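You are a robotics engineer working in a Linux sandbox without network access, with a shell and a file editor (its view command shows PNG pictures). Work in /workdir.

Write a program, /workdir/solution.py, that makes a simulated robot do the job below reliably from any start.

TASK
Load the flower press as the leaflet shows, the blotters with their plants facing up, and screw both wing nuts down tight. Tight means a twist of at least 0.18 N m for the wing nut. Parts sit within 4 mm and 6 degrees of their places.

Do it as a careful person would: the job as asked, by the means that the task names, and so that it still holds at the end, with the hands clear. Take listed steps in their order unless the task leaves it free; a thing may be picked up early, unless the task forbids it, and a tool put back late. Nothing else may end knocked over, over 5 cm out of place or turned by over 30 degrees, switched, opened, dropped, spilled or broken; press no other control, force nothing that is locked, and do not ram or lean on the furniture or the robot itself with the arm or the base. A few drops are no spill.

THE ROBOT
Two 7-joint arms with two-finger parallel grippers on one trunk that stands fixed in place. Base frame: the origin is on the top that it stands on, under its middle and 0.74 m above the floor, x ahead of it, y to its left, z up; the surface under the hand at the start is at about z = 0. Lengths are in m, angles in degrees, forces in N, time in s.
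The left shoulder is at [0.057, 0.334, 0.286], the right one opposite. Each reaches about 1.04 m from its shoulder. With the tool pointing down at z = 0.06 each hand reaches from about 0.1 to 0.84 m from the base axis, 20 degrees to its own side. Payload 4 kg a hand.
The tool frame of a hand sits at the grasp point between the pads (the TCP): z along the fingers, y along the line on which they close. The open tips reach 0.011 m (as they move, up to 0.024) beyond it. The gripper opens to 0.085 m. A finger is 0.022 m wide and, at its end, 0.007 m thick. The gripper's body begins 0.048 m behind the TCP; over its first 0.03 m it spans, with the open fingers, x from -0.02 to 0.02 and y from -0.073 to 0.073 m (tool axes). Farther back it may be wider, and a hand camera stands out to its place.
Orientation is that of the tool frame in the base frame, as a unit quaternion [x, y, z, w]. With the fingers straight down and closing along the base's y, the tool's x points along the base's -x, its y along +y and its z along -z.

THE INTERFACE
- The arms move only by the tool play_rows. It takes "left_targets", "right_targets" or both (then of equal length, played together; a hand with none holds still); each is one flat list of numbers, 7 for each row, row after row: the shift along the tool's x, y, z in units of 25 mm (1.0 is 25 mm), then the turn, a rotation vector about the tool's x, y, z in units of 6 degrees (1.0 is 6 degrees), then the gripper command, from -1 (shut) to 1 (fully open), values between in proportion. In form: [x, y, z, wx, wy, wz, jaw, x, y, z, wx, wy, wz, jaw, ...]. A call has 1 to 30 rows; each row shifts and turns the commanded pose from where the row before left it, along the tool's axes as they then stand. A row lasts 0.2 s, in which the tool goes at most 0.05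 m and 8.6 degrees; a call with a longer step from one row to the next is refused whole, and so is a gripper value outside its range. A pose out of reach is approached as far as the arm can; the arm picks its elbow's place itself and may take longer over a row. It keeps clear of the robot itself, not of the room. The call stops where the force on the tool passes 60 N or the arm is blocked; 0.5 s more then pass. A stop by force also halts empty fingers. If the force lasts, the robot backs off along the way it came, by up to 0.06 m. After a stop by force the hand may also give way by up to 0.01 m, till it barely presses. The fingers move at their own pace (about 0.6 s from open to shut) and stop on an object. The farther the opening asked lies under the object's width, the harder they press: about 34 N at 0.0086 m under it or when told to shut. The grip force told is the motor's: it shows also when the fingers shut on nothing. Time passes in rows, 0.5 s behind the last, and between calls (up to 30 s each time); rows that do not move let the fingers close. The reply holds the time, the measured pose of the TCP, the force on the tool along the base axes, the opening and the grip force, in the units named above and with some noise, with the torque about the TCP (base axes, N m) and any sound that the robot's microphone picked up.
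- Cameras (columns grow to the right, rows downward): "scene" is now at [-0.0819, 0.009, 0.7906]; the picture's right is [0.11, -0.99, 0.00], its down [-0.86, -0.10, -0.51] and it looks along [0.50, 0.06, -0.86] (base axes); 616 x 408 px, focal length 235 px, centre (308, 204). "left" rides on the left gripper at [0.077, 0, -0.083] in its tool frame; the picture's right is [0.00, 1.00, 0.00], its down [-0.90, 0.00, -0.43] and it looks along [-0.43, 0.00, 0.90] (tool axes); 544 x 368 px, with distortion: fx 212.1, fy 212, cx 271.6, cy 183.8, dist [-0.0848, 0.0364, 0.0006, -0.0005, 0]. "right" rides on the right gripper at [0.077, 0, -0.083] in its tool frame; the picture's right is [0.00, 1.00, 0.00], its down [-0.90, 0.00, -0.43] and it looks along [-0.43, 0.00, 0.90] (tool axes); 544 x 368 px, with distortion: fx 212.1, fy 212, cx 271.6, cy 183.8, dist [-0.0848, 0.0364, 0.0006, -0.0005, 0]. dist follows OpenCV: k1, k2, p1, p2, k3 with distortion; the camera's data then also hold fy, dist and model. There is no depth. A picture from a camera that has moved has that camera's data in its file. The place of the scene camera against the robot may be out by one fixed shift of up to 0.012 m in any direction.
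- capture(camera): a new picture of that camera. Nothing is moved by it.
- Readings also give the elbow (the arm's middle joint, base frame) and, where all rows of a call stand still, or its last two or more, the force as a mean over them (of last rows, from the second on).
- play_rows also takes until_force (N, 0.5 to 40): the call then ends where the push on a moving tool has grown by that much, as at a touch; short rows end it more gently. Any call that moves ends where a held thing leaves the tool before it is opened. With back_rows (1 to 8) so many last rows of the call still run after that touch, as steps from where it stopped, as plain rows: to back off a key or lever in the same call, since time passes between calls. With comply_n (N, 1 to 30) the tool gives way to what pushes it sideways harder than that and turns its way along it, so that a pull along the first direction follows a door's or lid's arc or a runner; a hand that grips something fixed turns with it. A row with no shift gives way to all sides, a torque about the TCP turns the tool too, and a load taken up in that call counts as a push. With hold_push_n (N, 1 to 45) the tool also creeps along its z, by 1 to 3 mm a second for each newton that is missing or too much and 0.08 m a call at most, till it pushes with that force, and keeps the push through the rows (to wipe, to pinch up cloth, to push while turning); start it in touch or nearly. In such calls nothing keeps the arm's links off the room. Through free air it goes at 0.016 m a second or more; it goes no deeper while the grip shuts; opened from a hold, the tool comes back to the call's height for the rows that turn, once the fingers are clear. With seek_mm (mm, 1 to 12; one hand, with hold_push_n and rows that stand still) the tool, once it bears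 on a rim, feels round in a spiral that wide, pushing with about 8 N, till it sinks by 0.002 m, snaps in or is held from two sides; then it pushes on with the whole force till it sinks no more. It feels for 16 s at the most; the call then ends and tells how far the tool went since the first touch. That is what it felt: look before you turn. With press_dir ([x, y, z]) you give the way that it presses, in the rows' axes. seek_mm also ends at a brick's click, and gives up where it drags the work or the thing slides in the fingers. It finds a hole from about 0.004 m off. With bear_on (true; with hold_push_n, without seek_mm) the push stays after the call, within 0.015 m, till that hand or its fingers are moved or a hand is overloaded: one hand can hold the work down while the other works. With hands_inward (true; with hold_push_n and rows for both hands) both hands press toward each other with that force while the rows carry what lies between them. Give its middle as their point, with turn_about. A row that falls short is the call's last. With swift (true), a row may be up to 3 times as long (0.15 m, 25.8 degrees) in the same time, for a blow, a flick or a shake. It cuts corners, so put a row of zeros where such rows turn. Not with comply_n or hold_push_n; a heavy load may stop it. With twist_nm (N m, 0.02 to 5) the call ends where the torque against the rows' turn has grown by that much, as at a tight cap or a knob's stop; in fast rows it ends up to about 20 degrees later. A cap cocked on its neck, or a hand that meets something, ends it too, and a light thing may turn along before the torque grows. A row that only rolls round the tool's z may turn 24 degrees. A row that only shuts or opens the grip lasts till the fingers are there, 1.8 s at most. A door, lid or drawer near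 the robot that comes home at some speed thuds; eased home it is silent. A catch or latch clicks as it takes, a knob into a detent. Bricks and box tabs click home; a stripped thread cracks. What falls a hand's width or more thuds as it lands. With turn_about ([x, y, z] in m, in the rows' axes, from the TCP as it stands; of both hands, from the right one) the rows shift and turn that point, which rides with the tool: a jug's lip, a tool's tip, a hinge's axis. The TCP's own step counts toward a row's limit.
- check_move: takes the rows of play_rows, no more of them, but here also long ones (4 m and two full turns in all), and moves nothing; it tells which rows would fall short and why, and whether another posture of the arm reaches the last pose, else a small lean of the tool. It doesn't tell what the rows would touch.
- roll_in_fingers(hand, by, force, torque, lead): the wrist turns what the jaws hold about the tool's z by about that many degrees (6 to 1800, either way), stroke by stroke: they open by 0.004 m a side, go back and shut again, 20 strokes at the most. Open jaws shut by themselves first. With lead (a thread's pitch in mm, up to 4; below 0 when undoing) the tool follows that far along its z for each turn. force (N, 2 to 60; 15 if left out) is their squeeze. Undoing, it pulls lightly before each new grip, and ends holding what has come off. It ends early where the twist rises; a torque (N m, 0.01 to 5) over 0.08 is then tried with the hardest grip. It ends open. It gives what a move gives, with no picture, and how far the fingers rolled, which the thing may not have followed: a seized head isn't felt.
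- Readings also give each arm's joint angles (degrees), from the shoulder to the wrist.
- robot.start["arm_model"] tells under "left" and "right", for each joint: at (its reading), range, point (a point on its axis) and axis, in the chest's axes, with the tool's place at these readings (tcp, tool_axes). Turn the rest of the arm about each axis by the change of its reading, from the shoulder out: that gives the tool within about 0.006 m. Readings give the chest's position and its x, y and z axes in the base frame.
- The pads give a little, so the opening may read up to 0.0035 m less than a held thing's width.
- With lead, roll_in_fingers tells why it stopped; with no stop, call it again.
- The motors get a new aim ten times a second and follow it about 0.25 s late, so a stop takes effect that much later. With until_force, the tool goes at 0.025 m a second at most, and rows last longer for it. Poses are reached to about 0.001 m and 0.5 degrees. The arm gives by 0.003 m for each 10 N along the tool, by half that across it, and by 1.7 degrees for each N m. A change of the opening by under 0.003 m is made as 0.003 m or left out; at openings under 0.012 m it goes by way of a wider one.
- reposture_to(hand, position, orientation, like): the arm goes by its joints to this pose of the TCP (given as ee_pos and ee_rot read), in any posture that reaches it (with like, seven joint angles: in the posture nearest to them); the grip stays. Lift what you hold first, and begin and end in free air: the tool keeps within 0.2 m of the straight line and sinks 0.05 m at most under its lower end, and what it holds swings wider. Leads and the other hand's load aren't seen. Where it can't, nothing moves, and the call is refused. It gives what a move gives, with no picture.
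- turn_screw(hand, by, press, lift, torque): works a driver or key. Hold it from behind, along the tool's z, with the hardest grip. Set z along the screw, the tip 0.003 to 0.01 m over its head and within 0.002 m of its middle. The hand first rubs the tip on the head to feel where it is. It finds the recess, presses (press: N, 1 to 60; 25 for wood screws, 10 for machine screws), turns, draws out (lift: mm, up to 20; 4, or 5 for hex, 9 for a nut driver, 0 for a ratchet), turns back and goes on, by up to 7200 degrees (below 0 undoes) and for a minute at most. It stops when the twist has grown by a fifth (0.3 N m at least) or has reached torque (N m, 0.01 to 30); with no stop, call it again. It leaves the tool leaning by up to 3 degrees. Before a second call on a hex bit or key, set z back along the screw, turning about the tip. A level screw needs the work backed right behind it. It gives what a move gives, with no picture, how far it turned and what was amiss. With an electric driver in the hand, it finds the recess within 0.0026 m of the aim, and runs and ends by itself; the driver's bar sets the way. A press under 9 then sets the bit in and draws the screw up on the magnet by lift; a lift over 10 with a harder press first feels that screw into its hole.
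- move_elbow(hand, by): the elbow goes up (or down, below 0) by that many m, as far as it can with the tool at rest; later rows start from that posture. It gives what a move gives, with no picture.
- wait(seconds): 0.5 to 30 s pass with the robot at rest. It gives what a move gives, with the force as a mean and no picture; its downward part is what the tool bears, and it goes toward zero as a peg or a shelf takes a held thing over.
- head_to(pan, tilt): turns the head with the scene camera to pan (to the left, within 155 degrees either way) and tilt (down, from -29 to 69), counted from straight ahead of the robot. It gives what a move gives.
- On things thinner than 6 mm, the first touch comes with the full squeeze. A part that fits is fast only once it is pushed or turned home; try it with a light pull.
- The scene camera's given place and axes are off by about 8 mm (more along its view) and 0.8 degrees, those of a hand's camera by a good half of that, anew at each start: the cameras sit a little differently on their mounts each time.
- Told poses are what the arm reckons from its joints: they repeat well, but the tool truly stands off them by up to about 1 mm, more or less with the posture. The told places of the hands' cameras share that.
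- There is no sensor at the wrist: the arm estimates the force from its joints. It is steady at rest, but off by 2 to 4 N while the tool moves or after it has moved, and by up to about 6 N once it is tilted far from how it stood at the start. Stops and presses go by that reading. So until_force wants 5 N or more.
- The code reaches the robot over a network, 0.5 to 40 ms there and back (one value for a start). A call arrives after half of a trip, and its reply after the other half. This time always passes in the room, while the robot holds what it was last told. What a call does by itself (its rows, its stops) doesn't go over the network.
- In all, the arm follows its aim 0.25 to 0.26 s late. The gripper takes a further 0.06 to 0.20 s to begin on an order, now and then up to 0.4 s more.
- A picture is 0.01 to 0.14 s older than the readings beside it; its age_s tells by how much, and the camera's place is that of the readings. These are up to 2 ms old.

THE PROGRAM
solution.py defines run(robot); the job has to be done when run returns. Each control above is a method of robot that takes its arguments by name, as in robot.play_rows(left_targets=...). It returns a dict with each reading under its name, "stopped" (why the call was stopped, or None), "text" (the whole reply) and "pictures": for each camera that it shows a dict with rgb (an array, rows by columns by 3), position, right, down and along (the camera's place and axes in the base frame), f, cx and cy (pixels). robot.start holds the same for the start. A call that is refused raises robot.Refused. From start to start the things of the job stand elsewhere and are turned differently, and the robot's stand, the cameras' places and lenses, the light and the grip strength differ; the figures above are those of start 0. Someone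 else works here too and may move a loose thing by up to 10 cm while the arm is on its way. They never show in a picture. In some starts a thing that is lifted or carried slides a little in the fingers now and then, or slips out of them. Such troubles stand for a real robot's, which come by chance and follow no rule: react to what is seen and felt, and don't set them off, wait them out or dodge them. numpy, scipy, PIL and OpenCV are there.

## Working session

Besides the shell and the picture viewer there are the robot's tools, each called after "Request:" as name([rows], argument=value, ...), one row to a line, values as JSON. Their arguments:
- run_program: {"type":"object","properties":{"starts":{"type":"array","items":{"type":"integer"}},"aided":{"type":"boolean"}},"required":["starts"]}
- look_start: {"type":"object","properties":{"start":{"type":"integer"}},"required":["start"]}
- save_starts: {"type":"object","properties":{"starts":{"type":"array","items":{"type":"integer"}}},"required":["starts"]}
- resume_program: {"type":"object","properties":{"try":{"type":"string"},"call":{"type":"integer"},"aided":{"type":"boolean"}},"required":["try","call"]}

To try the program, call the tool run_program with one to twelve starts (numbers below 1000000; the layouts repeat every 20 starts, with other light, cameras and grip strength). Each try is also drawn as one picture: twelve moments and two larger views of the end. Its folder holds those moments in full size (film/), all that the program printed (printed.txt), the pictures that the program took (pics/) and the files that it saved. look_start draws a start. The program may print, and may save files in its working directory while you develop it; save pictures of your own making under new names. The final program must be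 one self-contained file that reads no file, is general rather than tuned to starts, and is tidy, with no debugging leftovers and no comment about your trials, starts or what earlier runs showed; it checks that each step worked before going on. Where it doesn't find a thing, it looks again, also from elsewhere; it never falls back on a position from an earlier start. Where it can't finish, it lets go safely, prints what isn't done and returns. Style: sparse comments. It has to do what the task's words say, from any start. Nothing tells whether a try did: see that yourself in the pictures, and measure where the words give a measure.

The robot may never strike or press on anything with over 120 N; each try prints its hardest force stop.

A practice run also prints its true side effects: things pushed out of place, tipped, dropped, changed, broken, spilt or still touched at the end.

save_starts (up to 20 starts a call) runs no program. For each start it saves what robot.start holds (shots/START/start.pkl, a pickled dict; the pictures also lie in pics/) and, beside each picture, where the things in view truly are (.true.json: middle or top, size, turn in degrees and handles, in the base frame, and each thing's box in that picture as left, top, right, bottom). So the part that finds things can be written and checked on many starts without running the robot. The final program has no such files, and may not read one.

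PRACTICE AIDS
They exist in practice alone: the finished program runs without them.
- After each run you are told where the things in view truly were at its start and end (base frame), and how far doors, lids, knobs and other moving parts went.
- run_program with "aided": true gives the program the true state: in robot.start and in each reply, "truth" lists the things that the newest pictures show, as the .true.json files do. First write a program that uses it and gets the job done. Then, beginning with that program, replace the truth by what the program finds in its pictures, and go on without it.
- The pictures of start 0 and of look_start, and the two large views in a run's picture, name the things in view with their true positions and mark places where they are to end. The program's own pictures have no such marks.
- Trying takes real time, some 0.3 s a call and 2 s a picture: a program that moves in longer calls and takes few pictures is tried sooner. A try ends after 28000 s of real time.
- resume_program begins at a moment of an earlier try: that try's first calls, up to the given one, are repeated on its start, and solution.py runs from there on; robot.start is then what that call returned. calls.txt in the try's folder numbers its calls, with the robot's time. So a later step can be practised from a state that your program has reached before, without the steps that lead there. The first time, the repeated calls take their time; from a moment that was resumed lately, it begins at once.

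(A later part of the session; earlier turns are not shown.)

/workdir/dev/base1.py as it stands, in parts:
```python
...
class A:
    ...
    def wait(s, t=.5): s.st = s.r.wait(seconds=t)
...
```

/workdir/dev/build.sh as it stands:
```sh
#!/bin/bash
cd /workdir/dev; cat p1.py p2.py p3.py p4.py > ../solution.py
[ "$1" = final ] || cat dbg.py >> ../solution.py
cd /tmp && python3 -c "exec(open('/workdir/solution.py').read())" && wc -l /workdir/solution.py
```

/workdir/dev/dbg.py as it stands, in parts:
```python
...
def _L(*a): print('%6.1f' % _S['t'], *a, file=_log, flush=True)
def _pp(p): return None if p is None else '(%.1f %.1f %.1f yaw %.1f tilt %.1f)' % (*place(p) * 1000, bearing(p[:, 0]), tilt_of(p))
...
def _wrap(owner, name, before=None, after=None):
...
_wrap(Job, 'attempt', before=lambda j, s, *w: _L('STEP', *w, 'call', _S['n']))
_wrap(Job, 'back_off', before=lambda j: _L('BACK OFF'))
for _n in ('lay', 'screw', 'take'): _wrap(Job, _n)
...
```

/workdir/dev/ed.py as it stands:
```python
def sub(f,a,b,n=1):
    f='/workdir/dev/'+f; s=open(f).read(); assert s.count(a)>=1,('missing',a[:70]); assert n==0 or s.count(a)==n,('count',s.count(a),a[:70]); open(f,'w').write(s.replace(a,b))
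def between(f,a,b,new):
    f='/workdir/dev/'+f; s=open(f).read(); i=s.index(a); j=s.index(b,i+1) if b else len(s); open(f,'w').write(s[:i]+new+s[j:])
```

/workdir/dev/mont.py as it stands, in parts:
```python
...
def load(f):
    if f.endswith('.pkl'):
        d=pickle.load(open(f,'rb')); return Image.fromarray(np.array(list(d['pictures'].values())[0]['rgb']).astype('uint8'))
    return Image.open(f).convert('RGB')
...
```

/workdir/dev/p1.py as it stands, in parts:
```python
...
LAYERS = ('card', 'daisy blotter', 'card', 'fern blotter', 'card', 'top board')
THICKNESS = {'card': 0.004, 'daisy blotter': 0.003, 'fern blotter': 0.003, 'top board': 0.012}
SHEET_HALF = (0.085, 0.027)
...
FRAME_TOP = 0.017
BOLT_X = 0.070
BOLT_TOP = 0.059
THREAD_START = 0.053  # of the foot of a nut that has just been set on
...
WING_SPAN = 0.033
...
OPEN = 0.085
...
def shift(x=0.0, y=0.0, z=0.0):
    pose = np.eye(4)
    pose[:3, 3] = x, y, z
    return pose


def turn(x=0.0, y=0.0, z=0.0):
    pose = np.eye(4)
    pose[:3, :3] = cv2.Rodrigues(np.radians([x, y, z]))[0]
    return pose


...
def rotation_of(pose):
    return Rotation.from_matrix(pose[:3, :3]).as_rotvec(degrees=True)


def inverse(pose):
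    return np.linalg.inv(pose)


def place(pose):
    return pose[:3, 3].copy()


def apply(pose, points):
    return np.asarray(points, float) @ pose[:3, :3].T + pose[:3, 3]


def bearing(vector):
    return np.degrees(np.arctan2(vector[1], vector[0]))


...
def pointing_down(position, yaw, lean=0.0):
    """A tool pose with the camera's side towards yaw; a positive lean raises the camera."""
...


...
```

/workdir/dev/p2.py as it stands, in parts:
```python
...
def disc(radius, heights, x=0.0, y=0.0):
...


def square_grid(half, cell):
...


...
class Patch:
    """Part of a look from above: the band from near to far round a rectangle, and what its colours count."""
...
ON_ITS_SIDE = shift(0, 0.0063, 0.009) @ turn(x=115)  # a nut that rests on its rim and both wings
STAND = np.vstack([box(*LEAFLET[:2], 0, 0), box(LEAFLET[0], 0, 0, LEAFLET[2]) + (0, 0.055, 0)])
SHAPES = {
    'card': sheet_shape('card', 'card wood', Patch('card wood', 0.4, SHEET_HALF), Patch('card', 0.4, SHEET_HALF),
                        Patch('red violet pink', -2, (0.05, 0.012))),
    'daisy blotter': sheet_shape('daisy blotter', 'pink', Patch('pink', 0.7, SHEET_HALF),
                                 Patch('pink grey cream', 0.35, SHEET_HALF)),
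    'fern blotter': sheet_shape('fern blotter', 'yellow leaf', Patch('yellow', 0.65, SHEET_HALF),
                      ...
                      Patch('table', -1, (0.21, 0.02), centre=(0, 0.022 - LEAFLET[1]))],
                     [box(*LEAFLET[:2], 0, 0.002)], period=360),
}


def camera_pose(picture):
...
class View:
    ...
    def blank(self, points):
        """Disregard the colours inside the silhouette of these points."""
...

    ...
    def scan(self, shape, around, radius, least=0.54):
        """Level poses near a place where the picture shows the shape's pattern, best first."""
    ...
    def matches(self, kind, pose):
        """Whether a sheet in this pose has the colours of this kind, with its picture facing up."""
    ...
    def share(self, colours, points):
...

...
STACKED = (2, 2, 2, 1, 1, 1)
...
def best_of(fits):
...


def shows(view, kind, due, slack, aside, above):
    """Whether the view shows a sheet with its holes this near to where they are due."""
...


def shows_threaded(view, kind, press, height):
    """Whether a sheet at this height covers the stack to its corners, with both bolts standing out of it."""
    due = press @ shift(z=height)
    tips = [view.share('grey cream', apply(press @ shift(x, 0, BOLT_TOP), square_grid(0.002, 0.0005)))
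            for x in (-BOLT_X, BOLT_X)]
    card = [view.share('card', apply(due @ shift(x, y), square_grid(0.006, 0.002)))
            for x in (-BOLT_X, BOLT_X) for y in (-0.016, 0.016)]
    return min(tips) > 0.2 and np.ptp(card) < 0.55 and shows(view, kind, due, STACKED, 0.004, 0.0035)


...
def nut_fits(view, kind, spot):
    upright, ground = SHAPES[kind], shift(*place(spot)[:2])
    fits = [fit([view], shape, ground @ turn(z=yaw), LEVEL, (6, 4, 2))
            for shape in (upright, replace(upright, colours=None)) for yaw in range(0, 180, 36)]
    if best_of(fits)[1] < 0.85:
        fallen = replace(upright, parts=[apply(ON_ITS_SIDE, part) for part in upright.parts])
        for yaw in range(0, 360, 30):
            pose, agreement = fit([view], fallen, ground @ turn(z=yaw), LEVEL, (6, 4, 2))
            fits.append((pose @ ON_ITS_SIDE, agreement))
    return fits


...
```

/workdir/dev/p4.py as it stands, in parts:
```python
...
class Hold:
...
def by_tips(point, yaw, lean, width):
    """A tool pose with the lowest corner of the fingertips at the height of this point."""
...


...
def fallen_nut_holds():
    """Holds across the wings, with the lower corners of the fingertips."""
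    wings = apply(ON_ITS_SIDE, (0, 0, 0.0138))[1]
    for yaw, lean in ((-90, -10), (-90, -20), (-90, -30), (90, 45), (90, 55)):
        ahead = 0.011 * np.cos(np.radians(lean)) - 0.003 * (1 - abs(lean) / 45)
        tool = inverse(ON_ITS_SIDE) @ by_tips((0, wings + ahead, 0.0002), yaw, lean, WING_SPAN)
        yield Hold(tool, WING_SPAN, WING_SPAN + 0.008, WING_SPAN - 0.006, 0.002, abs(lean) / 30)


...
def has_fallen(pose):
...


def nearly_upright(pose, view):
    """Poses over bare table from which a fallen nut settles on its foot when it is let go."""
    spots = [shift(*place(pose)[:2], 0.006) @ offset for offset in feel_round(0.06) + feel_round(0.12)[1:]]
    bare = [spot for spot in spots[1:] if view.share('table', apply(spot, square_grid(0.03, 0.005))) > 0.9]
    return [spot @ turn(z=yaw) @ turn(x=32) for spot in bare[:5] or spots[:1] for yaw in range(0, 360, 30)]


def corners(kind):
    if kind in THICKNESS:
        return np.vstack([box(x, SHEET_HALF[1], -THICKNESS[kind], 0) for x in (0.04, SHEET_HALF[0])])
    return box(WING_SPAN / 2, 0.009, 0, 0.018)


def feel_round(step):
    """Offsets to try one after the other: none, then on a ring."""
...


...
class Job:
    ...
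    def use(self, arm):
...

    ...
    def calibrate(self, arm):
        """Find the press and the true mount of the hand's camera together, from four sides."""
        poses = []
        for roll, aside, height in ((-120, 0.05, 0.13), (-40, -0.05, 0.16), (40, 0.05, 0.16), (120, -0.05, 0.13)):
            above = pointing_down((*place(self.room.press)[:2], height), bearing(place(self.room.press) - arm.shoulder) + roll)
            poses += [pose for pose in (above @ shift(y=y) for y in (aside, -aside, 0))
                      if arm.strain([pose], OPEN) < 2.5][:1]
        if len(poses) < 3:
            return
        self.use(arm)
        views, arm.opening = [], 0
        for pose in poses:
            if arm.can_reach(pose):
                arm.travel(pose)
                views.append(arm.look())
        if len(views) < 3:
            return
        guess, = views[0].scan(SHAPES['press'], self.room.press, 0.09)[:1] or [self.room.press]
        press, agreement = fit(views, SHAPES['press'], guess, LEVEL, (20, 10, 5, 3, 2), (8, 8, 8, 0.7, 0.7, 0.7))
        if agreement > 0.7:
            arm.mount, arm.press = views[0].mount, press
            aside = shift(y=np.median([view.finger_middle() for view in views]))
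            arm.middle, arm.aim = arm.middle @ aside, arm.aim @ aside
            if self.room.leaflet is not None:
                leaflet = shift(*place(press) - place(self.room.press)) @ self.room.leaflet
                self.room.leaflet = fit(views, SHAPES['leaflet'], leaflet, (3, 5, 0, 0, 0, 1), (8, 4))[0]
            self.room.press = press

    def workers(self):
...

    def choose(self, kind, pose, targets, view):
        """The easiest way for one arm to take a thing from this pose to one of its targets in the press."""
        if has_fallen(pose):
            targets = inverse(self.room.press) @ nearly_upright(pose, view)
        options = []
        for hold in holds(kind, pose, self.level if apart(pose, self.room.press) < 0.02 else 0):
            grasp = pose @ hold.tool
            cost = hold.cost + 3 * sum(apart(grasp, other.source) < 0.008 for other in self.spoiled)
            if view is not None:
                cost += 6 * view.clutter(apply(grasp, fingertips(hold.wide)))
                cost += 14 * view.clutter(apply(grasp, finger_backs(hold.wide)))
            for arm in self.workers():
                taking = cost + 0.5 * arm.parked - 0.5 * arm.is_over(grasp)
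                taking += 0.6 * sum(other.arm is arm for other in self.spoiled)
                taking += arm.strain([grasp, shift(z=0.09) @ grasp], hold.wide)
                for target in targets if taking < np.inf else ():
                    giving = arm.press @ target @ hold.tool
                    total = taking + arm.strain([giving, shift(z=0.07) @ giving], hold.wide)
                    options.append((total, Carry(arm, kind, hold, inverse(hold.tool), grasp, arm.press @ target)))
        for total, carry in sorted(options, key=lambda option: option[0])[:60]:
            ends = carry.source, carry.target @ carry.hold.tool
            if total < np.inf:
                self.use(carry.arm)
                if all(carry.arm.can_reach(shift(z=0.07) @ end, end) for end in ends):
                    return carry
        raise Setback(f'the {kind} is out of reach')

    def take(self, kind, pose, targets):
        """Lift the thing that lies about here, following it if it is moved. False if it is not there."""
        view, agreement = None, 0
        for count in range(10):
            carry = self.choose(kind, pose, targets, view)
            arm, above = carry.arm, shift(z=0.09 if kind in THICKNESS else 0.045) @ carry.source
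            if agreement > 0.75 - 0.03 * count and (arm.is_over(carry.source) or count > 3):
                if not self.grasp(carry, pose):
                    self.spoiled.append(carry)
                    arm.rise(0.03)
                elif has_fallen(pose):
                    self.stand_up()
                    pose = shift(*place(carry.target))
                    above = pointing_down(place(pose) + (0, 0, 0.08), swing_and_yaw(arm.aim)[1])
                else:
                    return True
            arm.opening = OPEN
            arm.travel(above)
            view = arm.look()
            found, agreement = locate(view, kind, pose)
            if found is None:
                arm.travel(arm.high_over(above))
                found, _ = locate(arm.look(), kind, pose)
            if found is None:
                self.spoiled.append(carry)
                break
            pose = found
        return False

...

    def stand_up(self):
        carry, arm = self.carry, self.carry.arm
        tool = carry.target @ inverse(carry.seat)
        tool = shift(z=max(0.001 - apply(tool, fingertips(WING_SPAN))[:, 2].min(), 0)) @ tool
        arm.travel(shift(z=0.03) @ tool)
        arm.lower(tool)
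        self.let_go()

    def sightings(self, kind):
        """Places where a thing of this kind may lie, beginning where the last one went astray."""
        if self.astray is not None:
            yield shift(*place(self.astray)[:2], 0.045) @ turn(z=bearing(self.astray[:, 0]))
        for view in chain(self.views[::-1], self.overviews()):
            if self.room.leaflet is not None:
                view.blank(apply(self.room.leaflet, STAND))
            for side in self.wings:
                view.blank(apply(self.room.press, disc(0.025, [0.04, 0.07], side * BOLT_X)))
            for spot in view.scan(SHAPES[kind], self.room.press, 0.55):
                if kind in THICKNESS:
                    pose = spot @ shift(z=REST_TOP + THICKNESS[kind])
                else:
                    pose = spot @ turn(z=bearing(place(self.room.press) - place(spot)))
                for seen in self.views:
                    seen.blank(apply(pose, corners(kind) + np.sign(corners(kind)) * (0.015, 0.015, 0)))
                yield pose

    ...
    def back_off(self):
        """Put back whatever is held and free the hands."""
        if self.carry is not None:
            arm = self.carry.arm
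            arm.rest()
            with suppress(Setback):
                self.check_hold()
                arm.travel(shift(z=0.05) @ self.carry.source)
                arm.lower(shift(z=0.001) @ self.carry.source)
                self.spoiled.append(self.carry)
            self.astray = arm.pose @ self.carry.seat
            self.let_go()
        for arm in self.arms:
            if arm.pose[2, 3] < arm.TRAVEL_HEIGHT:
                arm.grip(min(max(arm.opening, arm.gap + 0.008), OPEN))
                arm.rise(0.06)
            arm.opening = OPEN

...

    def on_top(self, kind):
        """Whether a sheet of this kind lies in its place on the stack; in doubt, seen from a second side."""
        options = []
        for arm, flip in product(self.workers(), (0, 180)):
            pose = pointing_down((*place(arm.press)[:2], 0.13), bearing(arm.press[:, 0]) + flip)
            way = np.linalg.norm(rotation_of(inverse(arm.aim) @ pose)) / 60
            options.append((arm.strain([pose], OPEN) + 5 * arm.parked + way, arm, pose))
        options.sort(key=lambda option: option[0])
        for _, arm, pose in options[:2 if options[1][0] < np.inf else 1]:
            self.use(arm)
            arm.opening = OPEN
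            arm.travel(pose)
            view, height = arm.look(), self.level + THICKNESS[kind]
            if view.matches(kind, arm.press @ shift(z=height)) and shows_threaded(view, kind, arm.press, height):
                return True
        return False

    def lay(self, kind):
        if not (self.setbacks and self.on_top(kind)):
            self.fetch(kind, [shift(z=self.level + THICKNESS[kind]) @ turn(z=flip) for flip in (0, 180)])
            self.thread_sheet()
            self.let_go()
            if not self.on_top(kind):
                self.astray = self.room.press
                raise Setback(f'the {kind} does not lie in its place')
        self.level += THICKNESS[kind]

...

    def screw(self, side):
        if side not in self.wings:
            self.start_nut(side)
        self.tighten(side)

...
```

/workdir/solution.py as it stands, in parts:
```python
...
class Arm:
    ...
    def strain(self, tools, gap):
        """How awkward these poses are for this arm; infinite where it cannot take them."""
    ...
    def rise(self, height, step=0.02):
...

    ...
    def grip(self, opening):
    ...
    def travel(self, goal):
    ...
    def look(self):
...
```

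```bash
cd /workdir/dev; python3 - <<'E'
from ed import *
sub('p1.py',"BOLT_X = 0.070\n","STACK_TOP = FRAME_TOP + sum(THICKNESS[kind] for kind in LAYERS)\nBOLT_X = 0.070\n")
sub('p2.py',"STACKED, 0.004, 0.0035)","STACKED, 0.004, 0.008)")
sub('p2.py',"""    upright, ground = SHAPES[kind], shift(*place(spot)[:2])
""","""    upright, ground = SHAPES[kind], shift(*place(spot)[:2], STACK_TOP if spot[2, 3] > STACK_TOP / 2 else 0)
""")
sub('p2.py',"""period=360),
}
""","""period=360),
}
NUT_ON_BOARD = replace(SHAPES['wing nut'], height=STACK_TOP + 0.007, pattern=[Patch('brass', 1, (0, 0), far=0.009)])
""")
between('p4.py',"    for yaw, lean in ((-90, -10)","        yield Hold(tool, WING_SPAN, WING_SPAN + 0.008, WING_SPAN - 0.006",'''    for side, lean in product((-1, 1), (-20, 0, 20, 30, 45, 55)):
        ahead = np.sign(lean) * (0.011 * np.cos(np.radians(lean)) - 0.003 * (1 - abs(lean) / 45))
        tool = inverse(ON_ITS_SIDE) @ by_tips((0, wings + ahead, 0.0002), side * 90, side * lean, WING_SPAN)
''')
between('p4.py',"def nearly_upright","def corners","")
sub('p4.py',"""    def choose(self, kind""",'''    def landings(self, pose, view):
        """Poses over bare table for a fallen nut: nearly upright, or else lying where it can be stood up."""
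        spots = [shift(*place(pose)[:2], 0.001) @ offset for offset in feel_round(0.06) + feel_round(0.12)[1:]]
        bare = [spot for spot in spots[1:] if view.share('table', apply(spot, square_grid(0.03, 0.005))) > 0.9]
        grounds = [spot @ turn(z=yaw) for spot in bare[:5] or spots[:1] for yaw in range(0, 360, 30)]
        *_, flattest = fallen_nut_holds()
        lying = [ground @ ON_ITS_SIDE for ground in grounds
                 if any(arm.strain([ground @ ON_ITS_SIDE @ flattest.tool], OPEN) < 4 for arm in self.workers())]
        return [ground @ shift(z=0.005) @ turn(x=32) for ground in grounds] + lying

    def choose(self, kind''')
sub('p4.py',"@ nearly_upright(pose, view)","@ self.landings(pose, view)")
sub('p4.py',"total = taking + arm.strain([giving,","total = taking + 8 * has_fallen(target) + arm.strain([giving,")
sub('p4.py',"self.stand_up()","self.set_down()")
sub('p4.py',"def stand_up(","def set_down(")
sub('p4.py',"""            yield shift(*place(self.astray)[:2], 0.045) @ turn(z=bearing(self.astray[:, 0]))
""","""            yield self.astray
""")
sub('p4.py',"""            self.astray = arm.pose @ self.carry.seat
""","""            last, height = arm.pose @ self.carry.seat, STACK_TOP * (self.carry.kind in THICKNESS)
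            self.astray = shift(*place(last)[:2], height) @ turn(z=bearing(last[:, 0]))
""")
sub('p4.py',"self.astray = self.room.press\n","self.astray = self.room.press @ shift(z=STACK_TOP)\n")
between('p4.py',"    def on_top(","    def lay(",'''    def looks_at_press(self):
        """Views of the press from above, from up to two sides, each with the press as that arm reckons it."""
        options = []
        for arm, flip in product(self.workers(), (0, 180)):
            pose = pointing_down((*place(arm.press)[:2], 0.13), bearing(arm.press[:, 0]) + flip)
            way = np.linalg.norm(rotation_of(inverse(arm.aim) @ pose)) / 60
            options.append((arm.strain([pose], OPEN) + 5 * arm.parked + way, arm, pose))
        options.sort(key=lambda option: option[0])
        for _, arm, pose in options[:2 if options[1][0] < np.inf else 1]:
            self.use(arm)
            arm.opening = OPEN
            arm.travel(pose)
            yield arm.look(), arm.press

    def on_top(self, kind):
        height = self.level + THICKNESS[kind]
        return any(shows_threaded(view, kind, press, height) for view, press in self.looks_at_press())

''')
sub('p2.py',"""    return min(tips) > 0.2 and np.ptp(card) < 0.55 and shows(view, kind, due, STACKED, 0.004, 0.008)""",
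"""    covers = view.matches(kind, due) and np.ptp(card) < 0.55
    return covers and min(tips) > 0.2 and shows(view, kind, due, STACKED, 0.004, 0.008)""")
sub('p4.py',"""    def screw(self, side):
""",'''    def spot_nuts_on_press(self):
        """A nut that slipped may have landed on a bolt or on the top board."""
        view, press = next(self.looks_at_press())
        for spot in view.scan(NUT_ON_BOARD, press, SHEET_HALF[0] + 0.01, 0.35):
            pose, agreement = best_of(nut_fits(view, 'wing nut', shift(z=STACK_TOP) @ spot))
            x, y, _ = place(inverse(press) @ pose)
            if np.hypot(abs(x) - BOLT_X, y) < 0.006 and not has_fallen(pose):
                self.wings.setdefault(int(np.sign(x)), bearing(pose[:, 0]))
            elif abs(y) < SHEET_HALF[1] + 0.005 and agreement > 0.5:
                self.astray = shift(*place(spot)[:2], STACK_TOP) @ turn(z=bearing(pose[:, 0]))

    def screw(self, side):
        if self.setbacks and side not in self.wings:
            self.spot_nuts_on_press()
''')
sub('p4.py',"""        for spot in view.scan(NUT_ON_BOARD""","""        self.disregard_fixtures(view)
        for spot in view.scan(NUT_ON_BOARD""")
sub('p4.py',"""            if self.room.leaflet is not None:
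                view.blank(apply(self.room.leaflet, STAND))
            for side in self.wings:
                view.blank(apply(self.room.press, disc(0.025, [0.04, 0.07], side * BOLT_X)))
""","""            self.disregard_fixtures(view)
""")
sub('p4.py',"""    def sightings(self""",'''    def disregard_fixtures(self, view):
        """Blank the leaflet's drawings and the nuts that are on their bolts."""
        if self.room.leaflet is not None:
            view.blank(apply(self.room.leaflet, STAND))
        for side in self.wings:
            view.blank(apply(self.room.press, disc(0.025, [0.04, 0.07], side * BOLT_X)))

    def sightings(self''')
sub('dbg.py',"_wrap(Job, 'back_off'","_wrap(Job, 'spot_nuts_on_press', after=lambda r, j: _L('  spot_nuts', j.wings, _pp(j.astray), [(t['centre'], t['yaw'], t['tilt']) for t in _S['truth'] if t['name'] == 'wing nut']))\n_wrap(Job, 'set_down', before=lambda j: _L('  set_down', _pp(j.carry.target)))\n_wrap(Job, 'back_off'")
E
cat nuttest.py; cat > nuttest2.py <<'E'
import random as _rd
_C = dict(n=0)
_st = Arm.settle
def _settle(a, g, *k):
    j = _C.get('job')
    if j and j.carry and j.carry.arm is a and _C['n'] < len(DROPS):
        d = DROPS[_C['n']]; _C['n'] += 1
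        if d is None: return _st(a, g, *k)
        s = np.sign((inverse(a.press) @ j.carry.target)[0, 3]); o = a.opening
        _st(a, shift(*a.press[:3, :3] @ np.array([-s * d[0], d[1], d[2]]) / 1000) @ g)
        a.grip(a.gap + 0.01); a.rise(0.02); a.grip(o); _L('CHAOS drop', d)
        return
    return _st(a, g, *k)
Arm.settle = _settle
def _lay(j, k): j.level += THICKNESS[k]; _C['job'] = j
Job.lay = _lay
_t = Job.tighten
_run2 = run
def run(robot):
    class R:
        Refused = robot.Refused
        start = {**START, **{k: v for k, v in robot.wait(seconds=0.5).items() if k != 'pictures'}}
        start['pictures'] = {c: robot.capture(camera=c)['pictures'][c] for c in ('left', 'right')}
        def __getattr__(s, n): return getattr(robot, n)
    Job.tighten = lambda j, s: None
    SHAPES['press'].pattern[0].colours += ' red violet yellow'; SHAPES['press'].pattern[2].colours = 'table'
    _run2(R())
E
cat > mknut.sh <<'E'
#!/bin/bash
cd /workdir/dev; ./build.sh && cat nuttest2.py >> ../solution.py && python3 -c "
import pickle,json,numpy as np
S=pickle.load(open('/workdir/shots/$1/start.pkl','rb')); print('START =',json.dumps({k:S[k] for k in('arm_model','chest position')},default=lambda a:np.asarray(a).tolist()))" >> ../solution.py; echo "DROPS = $2" >> ../solution.py
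E
chmod +x mknut.sh; ./mknut.sh 19 "[(30,5,20),(3,0,0),(0,4,10),(0,0,0),(60,-10,40),(-4,0,0),(1.5,0,3)]"; ./L 030_start19 'STEP -1'; ./L 030_start188 'STEP -1'
```

```text
import random as _rd
_nh = nut_holds
def _test(robot):
    global nut_holds
    j = Job(robot); j.attempt(j.find_press); _rd.seed(float(robot.start['pictures']['scene']['f']))
    for side in (-1, 1):
        c = j.fetch('wing nut', [shift(side * BOLT_X, 0, THREAD_START) @ turn(z=y) for y in range(0, 360, 30)]); a = c.arm
        for s in (85, -85, 75, -75, 60, -60):
            t = shift(z=0.055) @ c.source @ turn(x=s)
            if a.strain([t], 0.03) < 6 and a.can_reach(t): break
        a.travel(t); a.grip(0.05); a.line(shift(z=0.07) @ c.source); a.grip(0); j.back_off(); _L('DROPPED')
        if side == 1: nut_holds = lambda: [h for h in _nh() if h.width > 0.02]
        for j.setbacks in range(2):
            try: j.start_nut(side); j.wings[side] += 0; _L('HEIGHT', j.nut_height(a if not a.parked else [b for b in j.arms if b is not a][0], side)); break
            except Setback as e: print(e); j.back_off()
_run = _test
1354 /workdir/solution.py
 409.1 STEP -1 call 321
 388.0 STEP -1 call 332
```

Request:
resume_program(try="030_start19", call=321, aided=true)

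```text
start 19: the program crashed; ended at 409 s after 0 calls; force stops 0; side effects: none; picture: runs/032_start19/film.png
truly, at the start (base frame, m): corrugated card middle [0.198, 0.246, 0.016], turned -87.0 degrees; daisy blotter middle [0.272, -0.241, 0.016], turned -111.0 degrees; corrugated card middle [0.356, -0.274, 0.016], turned -111.0 degrees; fern blotter middle [0.287, 0.251, 0.016], turned -87.0 degrees; corrugated card middle [0.188, -0.209, 0.016], turned -111.0 degrees; press top board middle [0.411, 0.233, 0.02], turned -79.0 degrees; wing nut middle [0.446, 0.109, 0.009], turned -152.0 degrees; wing nut middle [0.428, -0.049, 0.009], turned 134.0 degrees; flower press leaflet middle [0.588, 0.004, 0.133], turned -89.0 degrees; press bottom board middle [0.33, 0.01, 0.032], turned -90.0 degrees; sheet rest middle [0.272, -0.241, 0.007], turned -111.0 degrees; sheet rest middle [0.287, 0.251, 0.007], turned -87.0 degrees; six-sided mold tube middle [0.295, -0.43, 0.038], turned -98.0 degrees; round mold tube middle [0.4, -0.47, 0.038], turned -90.0 degrees; square mold tube middle [0.305, -0.515, 0.038], turned -78.0 degrees
truly, at the end (base frame, m): corrugated card middle [0.33, 0.01, 0.026], turned -90.0 degrees; corrugated card middle [0.329, 0.01, 0.019], turned -90.0 degrees; fern blotter middle [0.33, 0.009, 0.029], turned -90.0 degrees; corrugated card middle [0.331, 0.011, 0.033], turned -90.0 degrees; press top board middle [0.331, 0.011, 0.041], turned -90.0 degrees; wing nut middle [0.428, -0.049, 0.009], turned 134.0 degrees; press bottom board middle [0.33, 0.01, 0.032], turned -90.0 degrees; flower press leaflet middle [0.588, 0.004, 0.133], turned -89.0 degrees; sheet rest middle [0.287, 0.251, 0.007], turned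 -87.0 degrees; sheet rest middle [0.272, -0.241, 0.007], turned -111.0 degrees; wick bar middle [0.225, -0.725, 0.007], turned -87.0 degrees; square mold tube middle [0.305, -0.515, 0.038], turned -78.0 degrees; six-sided mold tube middle [0.295, -0.43, 0.038], turned -98.0 degrees
ion.py")["run"](Robot())
          ~~~~~~~~~~~~~~^^^^^^^^^^^^^^^
  File "<frozen runpy>", line 294, in run_path
  File "<frozen runpy>", line 98, in _run_module_code
  File "<frozen runpy>", line 88, in _run_code
  File "solution.py", line 1382, in <module>
    START = {"arm_model": {"left": {"at": [11.04, 23.61, -28.33, 85.98, 11.47, 73.27, 139.33], "range": [[-175.0, 175.0], [-126.0, 126.0], [-175.0, 175.0], [2.0, 145.0], [-175.0, 175.0], [-117.0, 117.0], [-175.0, 175.0]], "point": [[0.06, 0.33, -0.1283], [0.061, 0.3353, 0.0], [0.145, 0.3254, 0.1928], [0.2239, 0.3043, 0.3868], [0.3715, 0.1693, 0.3281], [0.4484, 0.103, 0.2976], [0.4484, 0.1029, 0.1302]], "axis": [[0.0, 0.0, -1.0], [0.1914, 0.9815, 0.0], [0.3931, -0.0767, 0.9163], [0.5952, 0.7808, -0.1901], [0.7267, -0.624, -0.2875], [0.6515, 0.7586, 0.0004], [0.0005, 0.0001, -1.0]], "slides": [false, false, false, false, false, false, false], "tcp": [0.4484, 0.1029, -0.0119], "tool_axes": [[-1.0, -0.0002, -0.0005], [-0.0002, 1.0, 0.0001], [0.0005, 0.0001, -1.0]]}, "right": {"at": [-10.67, 18.63, -45.53, 92.24, 13.67, 74.76, 143.08], "range": [[-175.0, 175.0], [-126.0, 126.0], [-175.0, 175.0], [2.0, 145.0], [-175.0, 175.0], [-117.0, 117.0], [-175.0, 175.0]], "point": [[0.06, -0.33, -0.1283], [0.059, -0.3353, 0.0], [0.1239, -0.354, 0.1994], [0.1865, -0.3613, 0.4002], [0.3439, -0.2351, 0.3473], [0.4255, -0.1735, 0.3197], [0.4257, -0.1732, 0.1523]], "axis": [[0.0, 0.0, 1.0], [0.1852, 0.9827, 0.0], [-0.3139, 0.0592, -0.9476], [-0.5348, 0.8136, 0.228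], [-0.7716, -0.5803, 0.2607], [-0.6011, 0.7992, -0.0002], [-0.0019, -0.0011, 1.0]], "slides": [false, false, false, false, false, false, false], "tcp": [0.426, -0.173, 0.0102], "tool_axes": [[-1.0, -0.0005, -0.0019], [-0.0005, 1.0, 0.0011], [0.0019, 0.0011, -1.0]]}}, "chest position": [-0.0, -0.0001, 0.2857]}
                                                                                                                                                                                                                                                                                                                                                                                                                                                                                                                                                                                                                       ^^^^^
NameError: name 'false' is not defined. Did you mean: 'False'?
```

```bash
cd /workdir/dev; r=$(ls ../runs | tail -1); echo $r; ./L $r 'CHAOS|wing nut|SETBACK|spot_n|set_down|STEP|calibrated|lower False' 190 | head -70
```

```text
032_start19
```

```bash
cd /workdir/dev; sed -i "s/print('START =',/print('false = False; START =',/" mknut.sh; ./mknut.sh 19 "[(30,5,20),(3,0,0),(0,4,10),(0,0,0),(60,-10,40),(-4,0,0),(1.5,0,3)]"
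```

```text
1354 /workdir/solution.py
```

Request:
resume_program(try="030_start19", call=321, aided=true)

```text
start 19: the program ran to its end; ended at 1302 s after 667 calls; force stops 0; side effects: none; picture: runs/033_start19/film.png
truly, at the start (base frame, m): corrugated card middle [0.198, 0.246, 0.016], turned -87.0 degrees; daisy blotter middle [0.272, -0.241, 0.016], turned -111.0 degrees; corrugated card middle [0.356, -0.274, 0.016], turned -111.0 degrees; fern blotter middle [0.287, 0.251, 0.016], turned -87.0 degrees; corrugated card middle [0.188, -0.209, 0.016], turned -111.0 degrees; press top board middle [0.411, 0.233, 0.02], turned -79.0 degrees; wing nut middle [0.446, 0.109, 0.009], turned -152.0 degrees; wing nut middle [0.428, -0.049, 0.009], turned 134.0 degrees; flower press leaflet middle [0.588, 0.004, 0.133], turned -89.0 degrees; press bottom board middle [0.33, 0.01, 0.032], turned -90.0 degrees; sheet rest middle [0.272, -0.241, 0.007], turned -111.0 degrees; sheet rest middle [0.287, 0.251, 0.007], turned -87.0 degrees; six-sided mold tube middle [0.295, -0.43, 0.038], turned -98.0 degrees; round mold tube middle [0.4, -0.47, 0.038], turned -90.0 degrees; square mold tube middle [0.305, -0.515, 0.038], turned -78.0 degrees
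truly, at the end (base frame, m): corrugated card middle [0.33, 0.01, 0.026], turned -90.0 degrees; daisy blotter middle [0.331, 0.009, 0.022], turned -90.0 degrees; corrugated card middle [0.33, 0.009, 0.019], turned -90.0 degrees; fern blotter middle [0.33, 0.009, 0.029], turned -90.0 degrees; corrugated card middle [0.332, 0.011, 0.033], turned -90.0 degrees; press top board middle [0.332, 0.008, 0.041], turned -90.0 degrees; wing nut middle [0.309, -0.046, 0.051], turned -135.0 degrees; wing nut middle [0.313, -0.061, 0.056], turned -110.0 degrees; ark mast middle [0.1, 0.625, 0.068], turned -90.0 degrees; mast stand middle [0.1, 0.625, 0.011], turned -90.0 degrees; cabin roof middle [0.215, 0.68, 0.027], turned -90.0 degrees; purple peg doll middle [-0.03, 0.655, 0.027], turned -180.0 degrees; blue peg doll middle [-0.03, 0.735, 0.027], turned -180.0 degrees; wooden giraffe middle [0.04, 0.868, 0.042], turned -88.0 degrees; wick bar middle [0.225, -0.725, 0.007], turned -87.0 degrees; wooden sheep middle [-0.035, 0.889, 0.02], turned -97.0 degrees
Setback: the wing nut slipped out of the fingers
Setback: the wing nut slipped out of the fingers
Setback: the wing nut slipped out of the fingers
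Setback: no wing nut is to be seen within reach
Setback: no wing nut is to be seen within reach
Setback: no wing nut is to be seen within reach
Not done: screw down the first wing nut; screw down the second wing nut
t 1302.3 calls 664 pics 102
```

```bash
cd /workdir/dev; r=$(ls ../runs | tail -1); echo $r; ./L $r 'CHAOS|wing nut|SETBACK|spot_n|set_down|STEP -?1|calibrated|lower False' 190 | head -50
```

```text
033_start19
 458.8 calibrated left 0.62 None [0. 0. 0. 0. 0. 0.] leaflet (582.5 40.0 0.0 yaw -88.4 tilt 0.0)
 499.1 calibrated right 0.75 (330.4 10.8 0.0 yaw 90.3 tilt 0.0) [-1.34 -1.4 -8.41 0.03 0.34 -0.32] leaflet (590.0 32.3 0.0 yaw -88.4 tilt 0.0)
 499.1 STEP -1 call 63
 507.3 locate wing nut (446.5 109.8 0.0 yaw 27.6 tilt 0.0) q 0.95 TRUE wing nut [0.446, 0.109, 0.009] yaw -152.0 tilt 0 z [0.0, 0.018]
 512.1 locate wing nut (446.4 109.7 0.0 yaw 27.1 tilt 0.0) q 0.95 TRUE wing nut [0.446, 0.109, 0.009] yaw -152.0 tilt 0 z [0.0, 0.018]
 525.3 grasp wing nut True q 1.00 [ 0.24 -0.07 0. 0. 0. 0.99]
 536.3 CHAOS drop (30, 5, 20)
 536.3 SETBACK in screw the wing nut slipped out of the fingers
 545.2 spot_nuts {} (329.5 -23.6 47.0 yaw 31.0 tilt 0.0) [([0.326, -0.03, 0.055], -148.0, 0), ([0.428, -0.049, 0.009], 134.0, 0)]
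 550.1 locate wing nut (326.2 -28.8 47.0 yaw 32.1 tilt 0.0) q 0.85 TRUE wing nut [0.326, -0.03, 0.055] yaw -148.0 tilt 0 z [0.047, 0.064]
 553.9 locate wing nut (326.3 -28.6 47.0 yaw 32.1 tilt 0.0) q 0.97 TRUE wing nut [0.326, -0.03, 0.055] yaw -148.0 tilt 0 z [0.047, 0.064]
 560.4 locate wing nut (326.0 -29.7 47.0 yaw 31.2 tilt 0.0) q 0.83 TRUE wing nut [0.326, -0.03, 0.055] yaw -148.0 tilt 0 z [0.047, 0.064]
 566.8 locate wing nut (326.3 -29.1 47.0 yaw 32.4 tilt 0.0) q 0.97 TRUE wing nut [0.326, -0.03, 0.055] yaw -148.0 tilt 0 z [0.047, 0.064]
 584.9 grasp wing nut True q 0.91 [ 0.31 -0.03 0. 0. 0. -0.81]
 597.0 CHAOS drop (3, 0, 0)
 597.0 SETBACK in screw the wing nut slipped out of the fingers
 606.1 spot_nuts {} (329.9 -59.6 47.0 yaw 40.8 tilt 0.0) [([0.33, -0.051, 0.06], -123.0, 64), ([0.428, -0.049, 0.009], 134.0, 0)]
 610.9 locate wing nut (428.0 -47.2 0.0 yaw 135.0 tilt 0.0) q 0.98 TRUE wing nut [0.428, -0.049, 0.009] yaw 134.0 tilt 0 z [0.0, 0.018]
 617.3 locate wing nut (428.5 -48.6 0.0 yaw 134.4 tilt 0.0) q 0.90 TRUE wing nut [0.428, -0.049, 0.009] yaw 134.0 tilt 0 z [0.0, 0.018]
 632.6 grasp wing nut True q 0.82 [-0.08 -0.23 0. 0. 0. 0.25]
 649.6 CHAOS drop (0, 4, 10)
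 649.6 SETBACK in screw the wing nut slipped out of the fingers
 658.3 spot_nuts {} (322.2 -35.0 47.0 yaw -145.2 tilt 0.0) [([0.316, -0.047, 0.052], -148.0, 119), ([0.316, -0.064, 0.058], -149.0, 54)]
 663.6 locate wing nut None q 0.00 
 668.2 locate wing nut (321.2 -52.9 56.0 yaw -147.1 tilt 115.0) q 0.73 TRUE wing nut [0.316, -0.047, 0.052] yaw -148.0 tilt 119 z [0.04, 0.064]
 674.4 locate wing nut (319.9 -52.5 56.0 yaw -148.7 tilt 115.0) q 0.82 TRUE wing nut [0.316, -0.047, 0.052] yaw -148.0 tilt 119 z [0.04, 0.064]
 678.0 locate wing nut (370.2 -140.0 9.0 yaw -31.0 tilt 115.0) q 0.60 TRUE wing nut [0.316, -0.064, 0.058] yaw -149.0 tilt 54 z [0.038, 0.079]
 689.7 locate wing nut None q 0.00 
 695.2 locate wing nut None q 0.00 
 701.6 locate wing nut None q 0.00 
 706.8 locate wing nut None q 0.00 
 789.5 locate wing nut None q 0.00 
 794.4 locate wing nut None q 0.00 
 806.3 locate wing nut None q 0.00 
 811.4 locate wing nut None q 0.00 
 822.8 locate wing nut None q 0.00 
 827.7 locate wing nut None q 0.00 
 833.3 SETBACK in screw no wing nut is to be seen within reach
 840.2 spot_nuts {} (322.2 -35.4 47.0 yaw 81.2 tilt 0.0) [([0.316, -0.047, 0.052], -148.0, 119), ([0.316, -0.064, 0.058], -149.0, 54)]
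 844.6 locate wing nut (320.7 -51.9 56.0 yaw -147.8 tilt 115.0) q 0.71 TRUE wing nut [0.316, -0.047, 0.052] yaw -148.0 tilt 119 z [0.04, 0.064]
 849.6 locate wing nut (320.1 -53.0 56.0 yaw -147.6 tilt 115.0) q 0.76 TRUE wing nut [0.316, -0.047, 0.052] yaw -148.0 tilt 119 z [0.04, 0.064]
 864.8 SETBACK in grasp the wing nut slipped out of the fingers
 864.8 SETBACK in take the wing nut slipped out of the fingers
 966.2 locate wing nut None q 0.00 
 971.3 locate wing nut None q 0.00 
 985.1 SETBACK in screw no wing nut is to be seen within reach
 992.6 spot_nuts {} (320.1 -31.3 47.0 yaw 149.5 tilt 0.0) [([0.314, -0.044, 0.052], -149.0, 121), ([0.316, -0.065, 0.059], -151.0, 54)]
1000.2 locate wing nut None q 0.00 
1004.7 locate wing nut (319.2 -50.2 56.0 yaw -147.7 tilt 115.0) q 0.91 TRUE wing nut [0.314, -0.044, 0.052] yaw -149.0 tilt 121 z [0.039, 0.065]
1012.4 locate wing nut (317.3 -49.8 56.0 yaw -151.8 tilt 115.0) q 0.75 TRUE wing nut [0.314, -0.044, 0.052] yaw -149.0 tilt 121 z [0.039, 0.065]
```

```bash
cd /workdir/dev; sed -i '/Job.tighten = lambda/d' nuttest2.py; ./mknut.sh 19 "[(0,0,0),(0,0,30)]"
```

```text
1354 /workdir/solution.py
```

Request:
resume_program(try="030_start19", call=321, aided=true)

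```text
start 19: the program ran to its end; ended at 972 s after 437 calls; force stops 0; side effects: none; picture: runs/034_start19/film.png
truly, at the start (base frame, m): corrugated card middle [0.198, 0.246, 0.016], turned -87.0 degrees; daisy blotter middle [0.272, -0.241, 0.016], turned -111.0 degrees; corrugated card middle [0.356, -0.274, 0.016], turned -111.0 degrees; fern blotter middle [0.287, 0.251, 0.016], turned -87.0 degrees; corrugated card middle [0.188, -0.209, 0.016], turned -111.0 degrees; press top board middle [0.411, 0.233, 0.02], turned -79.0 degrees; wing nut middle [0.446, 0.109, 0.009], turned -152.0 degrees; wing nut middle [0.428, -0.049, 0.009], turned 134.0 degrees; flower press leaflet middle [0.588, 0.004, 0.133], turned -89.0 degrees; press bottom board middle [0.33, 0.01, 0.032], turned -90.0 degrees; sheet rest middle [0.272, -0.241, 0.007], turned -111.0 degrees; sheet rest middle [0.287, 0.251, 0.007], turned -87.0 degrees; six-sided mold tube middle [0.295, -0.43, 0.038], turned -98.0 degrees; round mold tube middle [0.4, -0.47, 0.038], turned -90.0 degrees; square mold tube middle [0.305, -0.515, 0.038], turned -78.0 degrees
truly, at the end (base frame, m): corrugated card middle [0.33, 0.009, 0.026], turned -90.0 degrees; daisy blotter middle [0.331, 0.008, 0.022], turned -90.0 degrees; corrugated card middle [0.33, 0.009, 0.019], turned -90.0 degrees; fern blotter middle [0.33, 0.008, 0.029], turned -90.0 degrees; corrugated card middle [0.332, 0.01, 0.033], turned -90.0 degrees; press top board middle [0.331, 0.01, 0.041], turned -90.0 degrees; wing nut middle [0.33, -0.06, 0.062], turned -178.0 degrees; wing nut middle [0.329, -0.061, 0.074], turned 128.0 degrees; mast stand middle [0.1, 0.625, 0.011], turned -90.0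 degrees; cabin roof middle [0.215, 0.68, 0.027], turned -90.0 degrees; purple peg doll middle [-0.03, 0.655, 0.027], turned -180.0 degrees; blue peg doll middle [-0.03, 0.735, 0.027], turned -180.0 degrees; wooden giraffe middle [0.04, 0.868, 0.042], turned -88.0 degrees; wick bar middle [0.225, -0.725, 0.007], turned -87.0 degrees; wooden sheep middle [-0.035, 0.889, 0.02], turned -97.0 degrees; ark leaflet middle [0.394, 0.8, 0.133], turned -90.0 degrees
Setback: the wing nut slipped out of the fingers
Setback: the wing nut slipped out of the fingers
Setback: no wing nut is to be seen within reach
Setback: the wing nut is not down tight
Setback: the wing nut is not down tight
Setback: the wing nut is not down tight
Not done: screw down the first wing nut; screw down the second wing nut
t 972.0 calls 434 pics 64
```

```bash
cd /workdir/dev; r=$(ls ../runs | tail -1); echo $r; ./L $r 'CHAOS|nut_height|SETBACK|spot_n|set_down|STEP -?1|lower False' 190 | head -20; ./T $r; ./build.sh && cat nuttest.py >> ../solution.py
```

```text
034_start19
 500.1 STEP -1 call 63
 542.1 CHAOS drop (0, 0, 0)
 542.1 SETBACK in screw the wing nut slipped out of the fingers
 551.0 spot_nuts {} (331.1 -59.2 47.0 yaw 135.1 tilt 0.0) [([0.33, -0.06, 0.062], -148.0, 0), ([0.428, -0.049, 0.009], 134.0, 0)]
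 607.3 CHAOS drop (0, 0, 30)
 607.3 SETBACK in screw the wing nut slipped out of the fingers
 616.1 spot_nuts {} (336.0 -62.5 47.0 yaw 2.6 tilt 0.0) [([0.33, -0.06, 0.062], -148.0, 0), ([0.331, -0.06, 0.077], -146.0, 17)]
 890.8 SETBACK in screw no wing nut is to be seen within reach
 898.8 spot_nuts {-1: np.float64(22.71612068374622)} (326.6 -75.2 47.0 yaw 44.8 tilt 0.0) [([0.33, -0.06, 0.062], -148.0, 0), ([0.331, -0.061, 0.077], -149.0, 19)]
 904.6 nut_height 52.6 q 0.60
 920.7 nut_height 52.4 q 0.58
 920.7 SETBACK in screw the wing nut is not down tight
 924.2 nut_height 52.6 q 0.63
 945.1 nut_height 53.0 q 0.63
 945.1 SETBACK in screw the wing nut is not down tight
 948.5 nut_height 52.5 q 0.61
 961.2 nut_height 52.3 q 0.60
 961.2 SETBACK in screw the wing nut is not down tight
 961.2 SETBACK in attempt giving up
034_start19 Mz 0.29 z 52.4; Mz 0.0 z 53.0; Mz 0.27 z 52.3 | grasp- 1 lower- 0 shows- 0 locate- 16 left 0 setb 6 thud 0
1354 /workdir/solution.py
```

Request:
run_program(starts=[19,101,125], aided=true)

```text
start 19: the program ran to its end; ended at 214 s after 169 calls; force stops 0; side effects: fp nut1 is still touched; picture: runs/035_start19/film.png
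truly, at the start (base frame, m): corrugated card middle [0.198, 0.246, 0.016], turned -87.0 degrees; daisy blotter middle [0.272, -0.241, 0.016], turned -111.0 degrees; corrugated card middle [0.356, -0.274, 0.016], turned -111.0 degrees; fern blotter middle [0.287, 0.251, 0.016], turned -87.0 degrees; corrugated card middle [0.188, -0.209, 0.016], turned -111.0 degrees; press top board middle [0.411, 0.233, 0.02], turned -79.0 degrees; wing nut middle [0.446, 0.109, 0.009], turned -152.0 degrees; wing nut middle [0.428, -0.049, 0.009], turned 134.0 degrees; flower press leaflet middle [0.588, 0.004, 0.133], turned -89.0 degrees; press bottom board middle [0.33, 0.01, 0.032], turned -90.0 degrees; sheet rest middle [0.272, -0.241, 0.007], turned -111.0 degrees; sheet rest middle [0.287, 0.251, 0.007], turned -87.0 degrees; six-sided mold tube middle [0.295, -0.43, 0.038], turned -98.0 degrees; round mold tube middle [0.4, -0.47, 0.038], turned -90.0 degrees; square mold tube middle [0.305, -0.515, 0.038], turned -78.0 degrees
truly, at the end (base frame, m): corrugated card middle [0.198, 0.246, 0.016], turned -87.0 degrees; daisy blotter middle [0.272, -0.241, 0.016], turned -111.0 degrees; corrugated card middle [0.356, -0.274, 0.016], turned -111.0 degrees; fern blotter middle [0.287, 0.251, 0.016], turned -87.0 degrees; corrugated card middle [0.188, -0.209, 0.016], turned -111.0 degrees; press top board middle [0.411, 0.233, 0.02], turned -79.0 degrees; wing nut middle [0.33, -0.06, 0.062], turned 29.0 degrees; wing nut middle [0.419, -0.058, 0.099], turned 134.0 degrees; press bottom board middle [0.33, 0.01, 0.032], turned -90.0 degrees; flower press leaflet middle [0.588, 0.004, 0.133], turned -89.0 degrees; sheet rest middle [0.272, -0.241, 0.007], turned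 -111.0 degrees; mast stand middle [0.1, 0.625, 0.011], turned -90.0 degrees; cabin roof middle [0.215, 0.68, 0.027], turned -90.0 degrees; purple peg doll middle [-0.03, 0.655, 0.027], turned -180.0 degrees; blue peg doll middle [-0.03, 0.735, 0.027], turned -180.0 degrees; sheet rest middle [0.287, 0.251, 0.007], turned -87.0 degrees
Traceback (most recent call last):
  File "solution.py", line 1352, in run
    try: _run(_Robot(robot))
         ~~~~^^^^^^^^^^^^^^^
  File "solution.py", line 1365, in _test
    a.travel(t); a.grip(0.05); a.line(shift(z=0.07) @ c.source); a.grip(0); j.back_off(); _L('DROPPED')
    ~~~~~~~~^^^
  File "solution.py", line 720, in travel
    raise Setback('the arm does not get there')
<run_path>.Setback: the arm does not get there

t 213.8 calls 169 pics 19

start 101: the program ran to its end; ended at 446 s after 314 calls; force stops 0; side effects: none; picture: runs/035_start101/film.png
truly, at the start (base frame, m): corrugated card middle [0.553, 0.426, 0.016], turned -135.0 degrees; daisy blotter middle [0.259, 0.07, 0.016], turned -144.0 degrees; corrugated card middle [0.312, -0.004, 0.016], turned -144.0 degrees; fern blotter middle [0.617, 0.362, 0.016], turned -135.0 degrees; corrugated card middle [0.207, 0.143, 0.016], turned -144.0 degrees; press top board middle [0.432, 0.483, 0.006], turned -167.0 degrees; wing nut middle [0.475, 0.072, 0.009], turned 147.0 degrees; wing nut middle [0.581, 0.205, 0.009], turned -138.0 degrees; sheet rest middle [0.617, 0.362, 0.007], turned -135.0 degrees; sheet rest middle [0.259, 0.07, 0.007], turned -144.0 degrees; flower press leaflet middle [0.653, 0.042, 0.133], turned -137.0 degrees; press bottom board middle [0.453, 0.198, 0.032], turned -135.0 degrees; six-sided mold tube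 middle [0.117, -0.088, 0.038], turned -143.0 degrees; round mold tube middle [0.163, -0.191, 0.038], turned -135.0 degrees
truly, at the end (base frame, m): corrugated card middle [0.553, 0.426, 0.016], turned -135.0 degrees; daisy blotter middle [0.259, 0.07, 0.016], turned -144.0 degrees; corrugated card middle [0.311, -0.004, 0.016], turned -144.0 degrees; fern blotter middle [0.617, 0.362, 0.016], turned -135.0 degrees; corrugated card middle [0.207, 0.143, 0.016], turned -144.0 degrees; press top board middle [0.432, 0.483, 0.006], turned -167.0 degrees; wing nut middle [0.403, 0.148, 0.062], turned 165.0 degrees; wing nut middle [0.502, 0.247, 0.062], turned -107.0 degrees; press bottom board middle [0.452, 0.198, 0.032], turned -135.0 degrees; sheet rest middle [0.617, 0.362, 0.007], turned -135.0 degrees; flower press leaflet middle [0.653, 0.042, 0.133], turned -137.0 degrees; candle mold leaflet middle [0.133, -0.494, 0.133], turned -135.0 degrees; sheet rest middle [0.259, 0.07, 0.007], turned -144.0 degrees; wick pin middle [-0.138, -0.491, 0.052], turned -135.0 degrees
t 445.7 calls 314 pics 36

start 125: the program ran to its end; ended at 400 s after 290 calls; force stops 0; side effects: none; picture: runs/035_start125/film.png
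truly, at the start (base frame, m): corrugated card middle [0.227, 0.261, 0.016], turned -83.0 degrees; daisy blotter middle [0.299, -0.253, 0.016], turned -80.0 degrees; corrugated card middle [0.388, -0.238, 0.016], turned -80.0 degrees; fern blotter middle [0.317, 0.272, 0.016], turned -83.0 degrees; corrugated card middle [0.211, -0.268, 0.016], turned -80.0 degrees; press top board middle [0.406, 0.282, 0.02], turned -83.0 degrees; wing nut middle [0.22, -0.004, 0.009], turned 49.0 degrees; wing nut middle [0.431, 0.035, 0.009], turned 131.0 degrees; flower press leaflet middle [0.589, -0.041, 0.133], turned -90.0 degrees; round mold tube middle [0.4, -0.47, 0.038], turned -90.0 degrees; press bottom board middle [0.33, 0.01, 0.032], turned -90.0 degrees; six-sided mold tube middle [0.295, -0.43, 0.038], turned -98.0 degrees; sheet rest middle [0.299, -0.253, 0.007], turned -80.0 degrees; sheet rest middle [0.317, 0.272, 0.007], turned -83.0 degrees; square mold tube middle [0.305, -0.515, 0.038], turned -78.0 degrees
truly, at the end (base frame, m): corrugated card middle [0.227, 0.261, 0.016], turned -83.0 degrees; daisy blotter middle [0.299, -0.253, 0.016], turned -80.0 degrees; corrugated card middle [0.388, -0.238, 0.016], turned -80.0 degrees; fern blotter middle [0.317, 0.272, 0.016], turned -83.0 degrees; corrugated card middle [0.211, -0.268, 0.016], turned -80.0 degrees; press top board middle [0.406, 0.282, 0.02], turned -83.0 degrees; wing nut middle [0.33, 0.079, 0.062], turned 150.0 degrees; wing nut middle [0.33, -0.061, 0.062], turned 121.0 degrees; press bottom board middle [0.33, 0.009, 0.032], turned -90.0 degrees; sheet rest middle [0.317, 0.272, 0.007], turned -83.0 degrees; flower press leaflet middle [0.605, -0.041, 0.133], turned -93.0 degrees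; mast stand middle [0.1, 0.625, 0.011], turned -90.0 degrees; cabin roof middle [0.215, 0.68, 0.027], turned -90.0 degrees; purple peg doll middle [-0.03, 0.655, 0.027], turned 180.0 degrees; blue peg doll middle [-0.03, 0.735, 0.027], turned 180.0 degrees; wooden giraffe middle [0.04, 0.867, 0.042], turned -88.0 degrees
t 400.1 calls 290 pics 30
```

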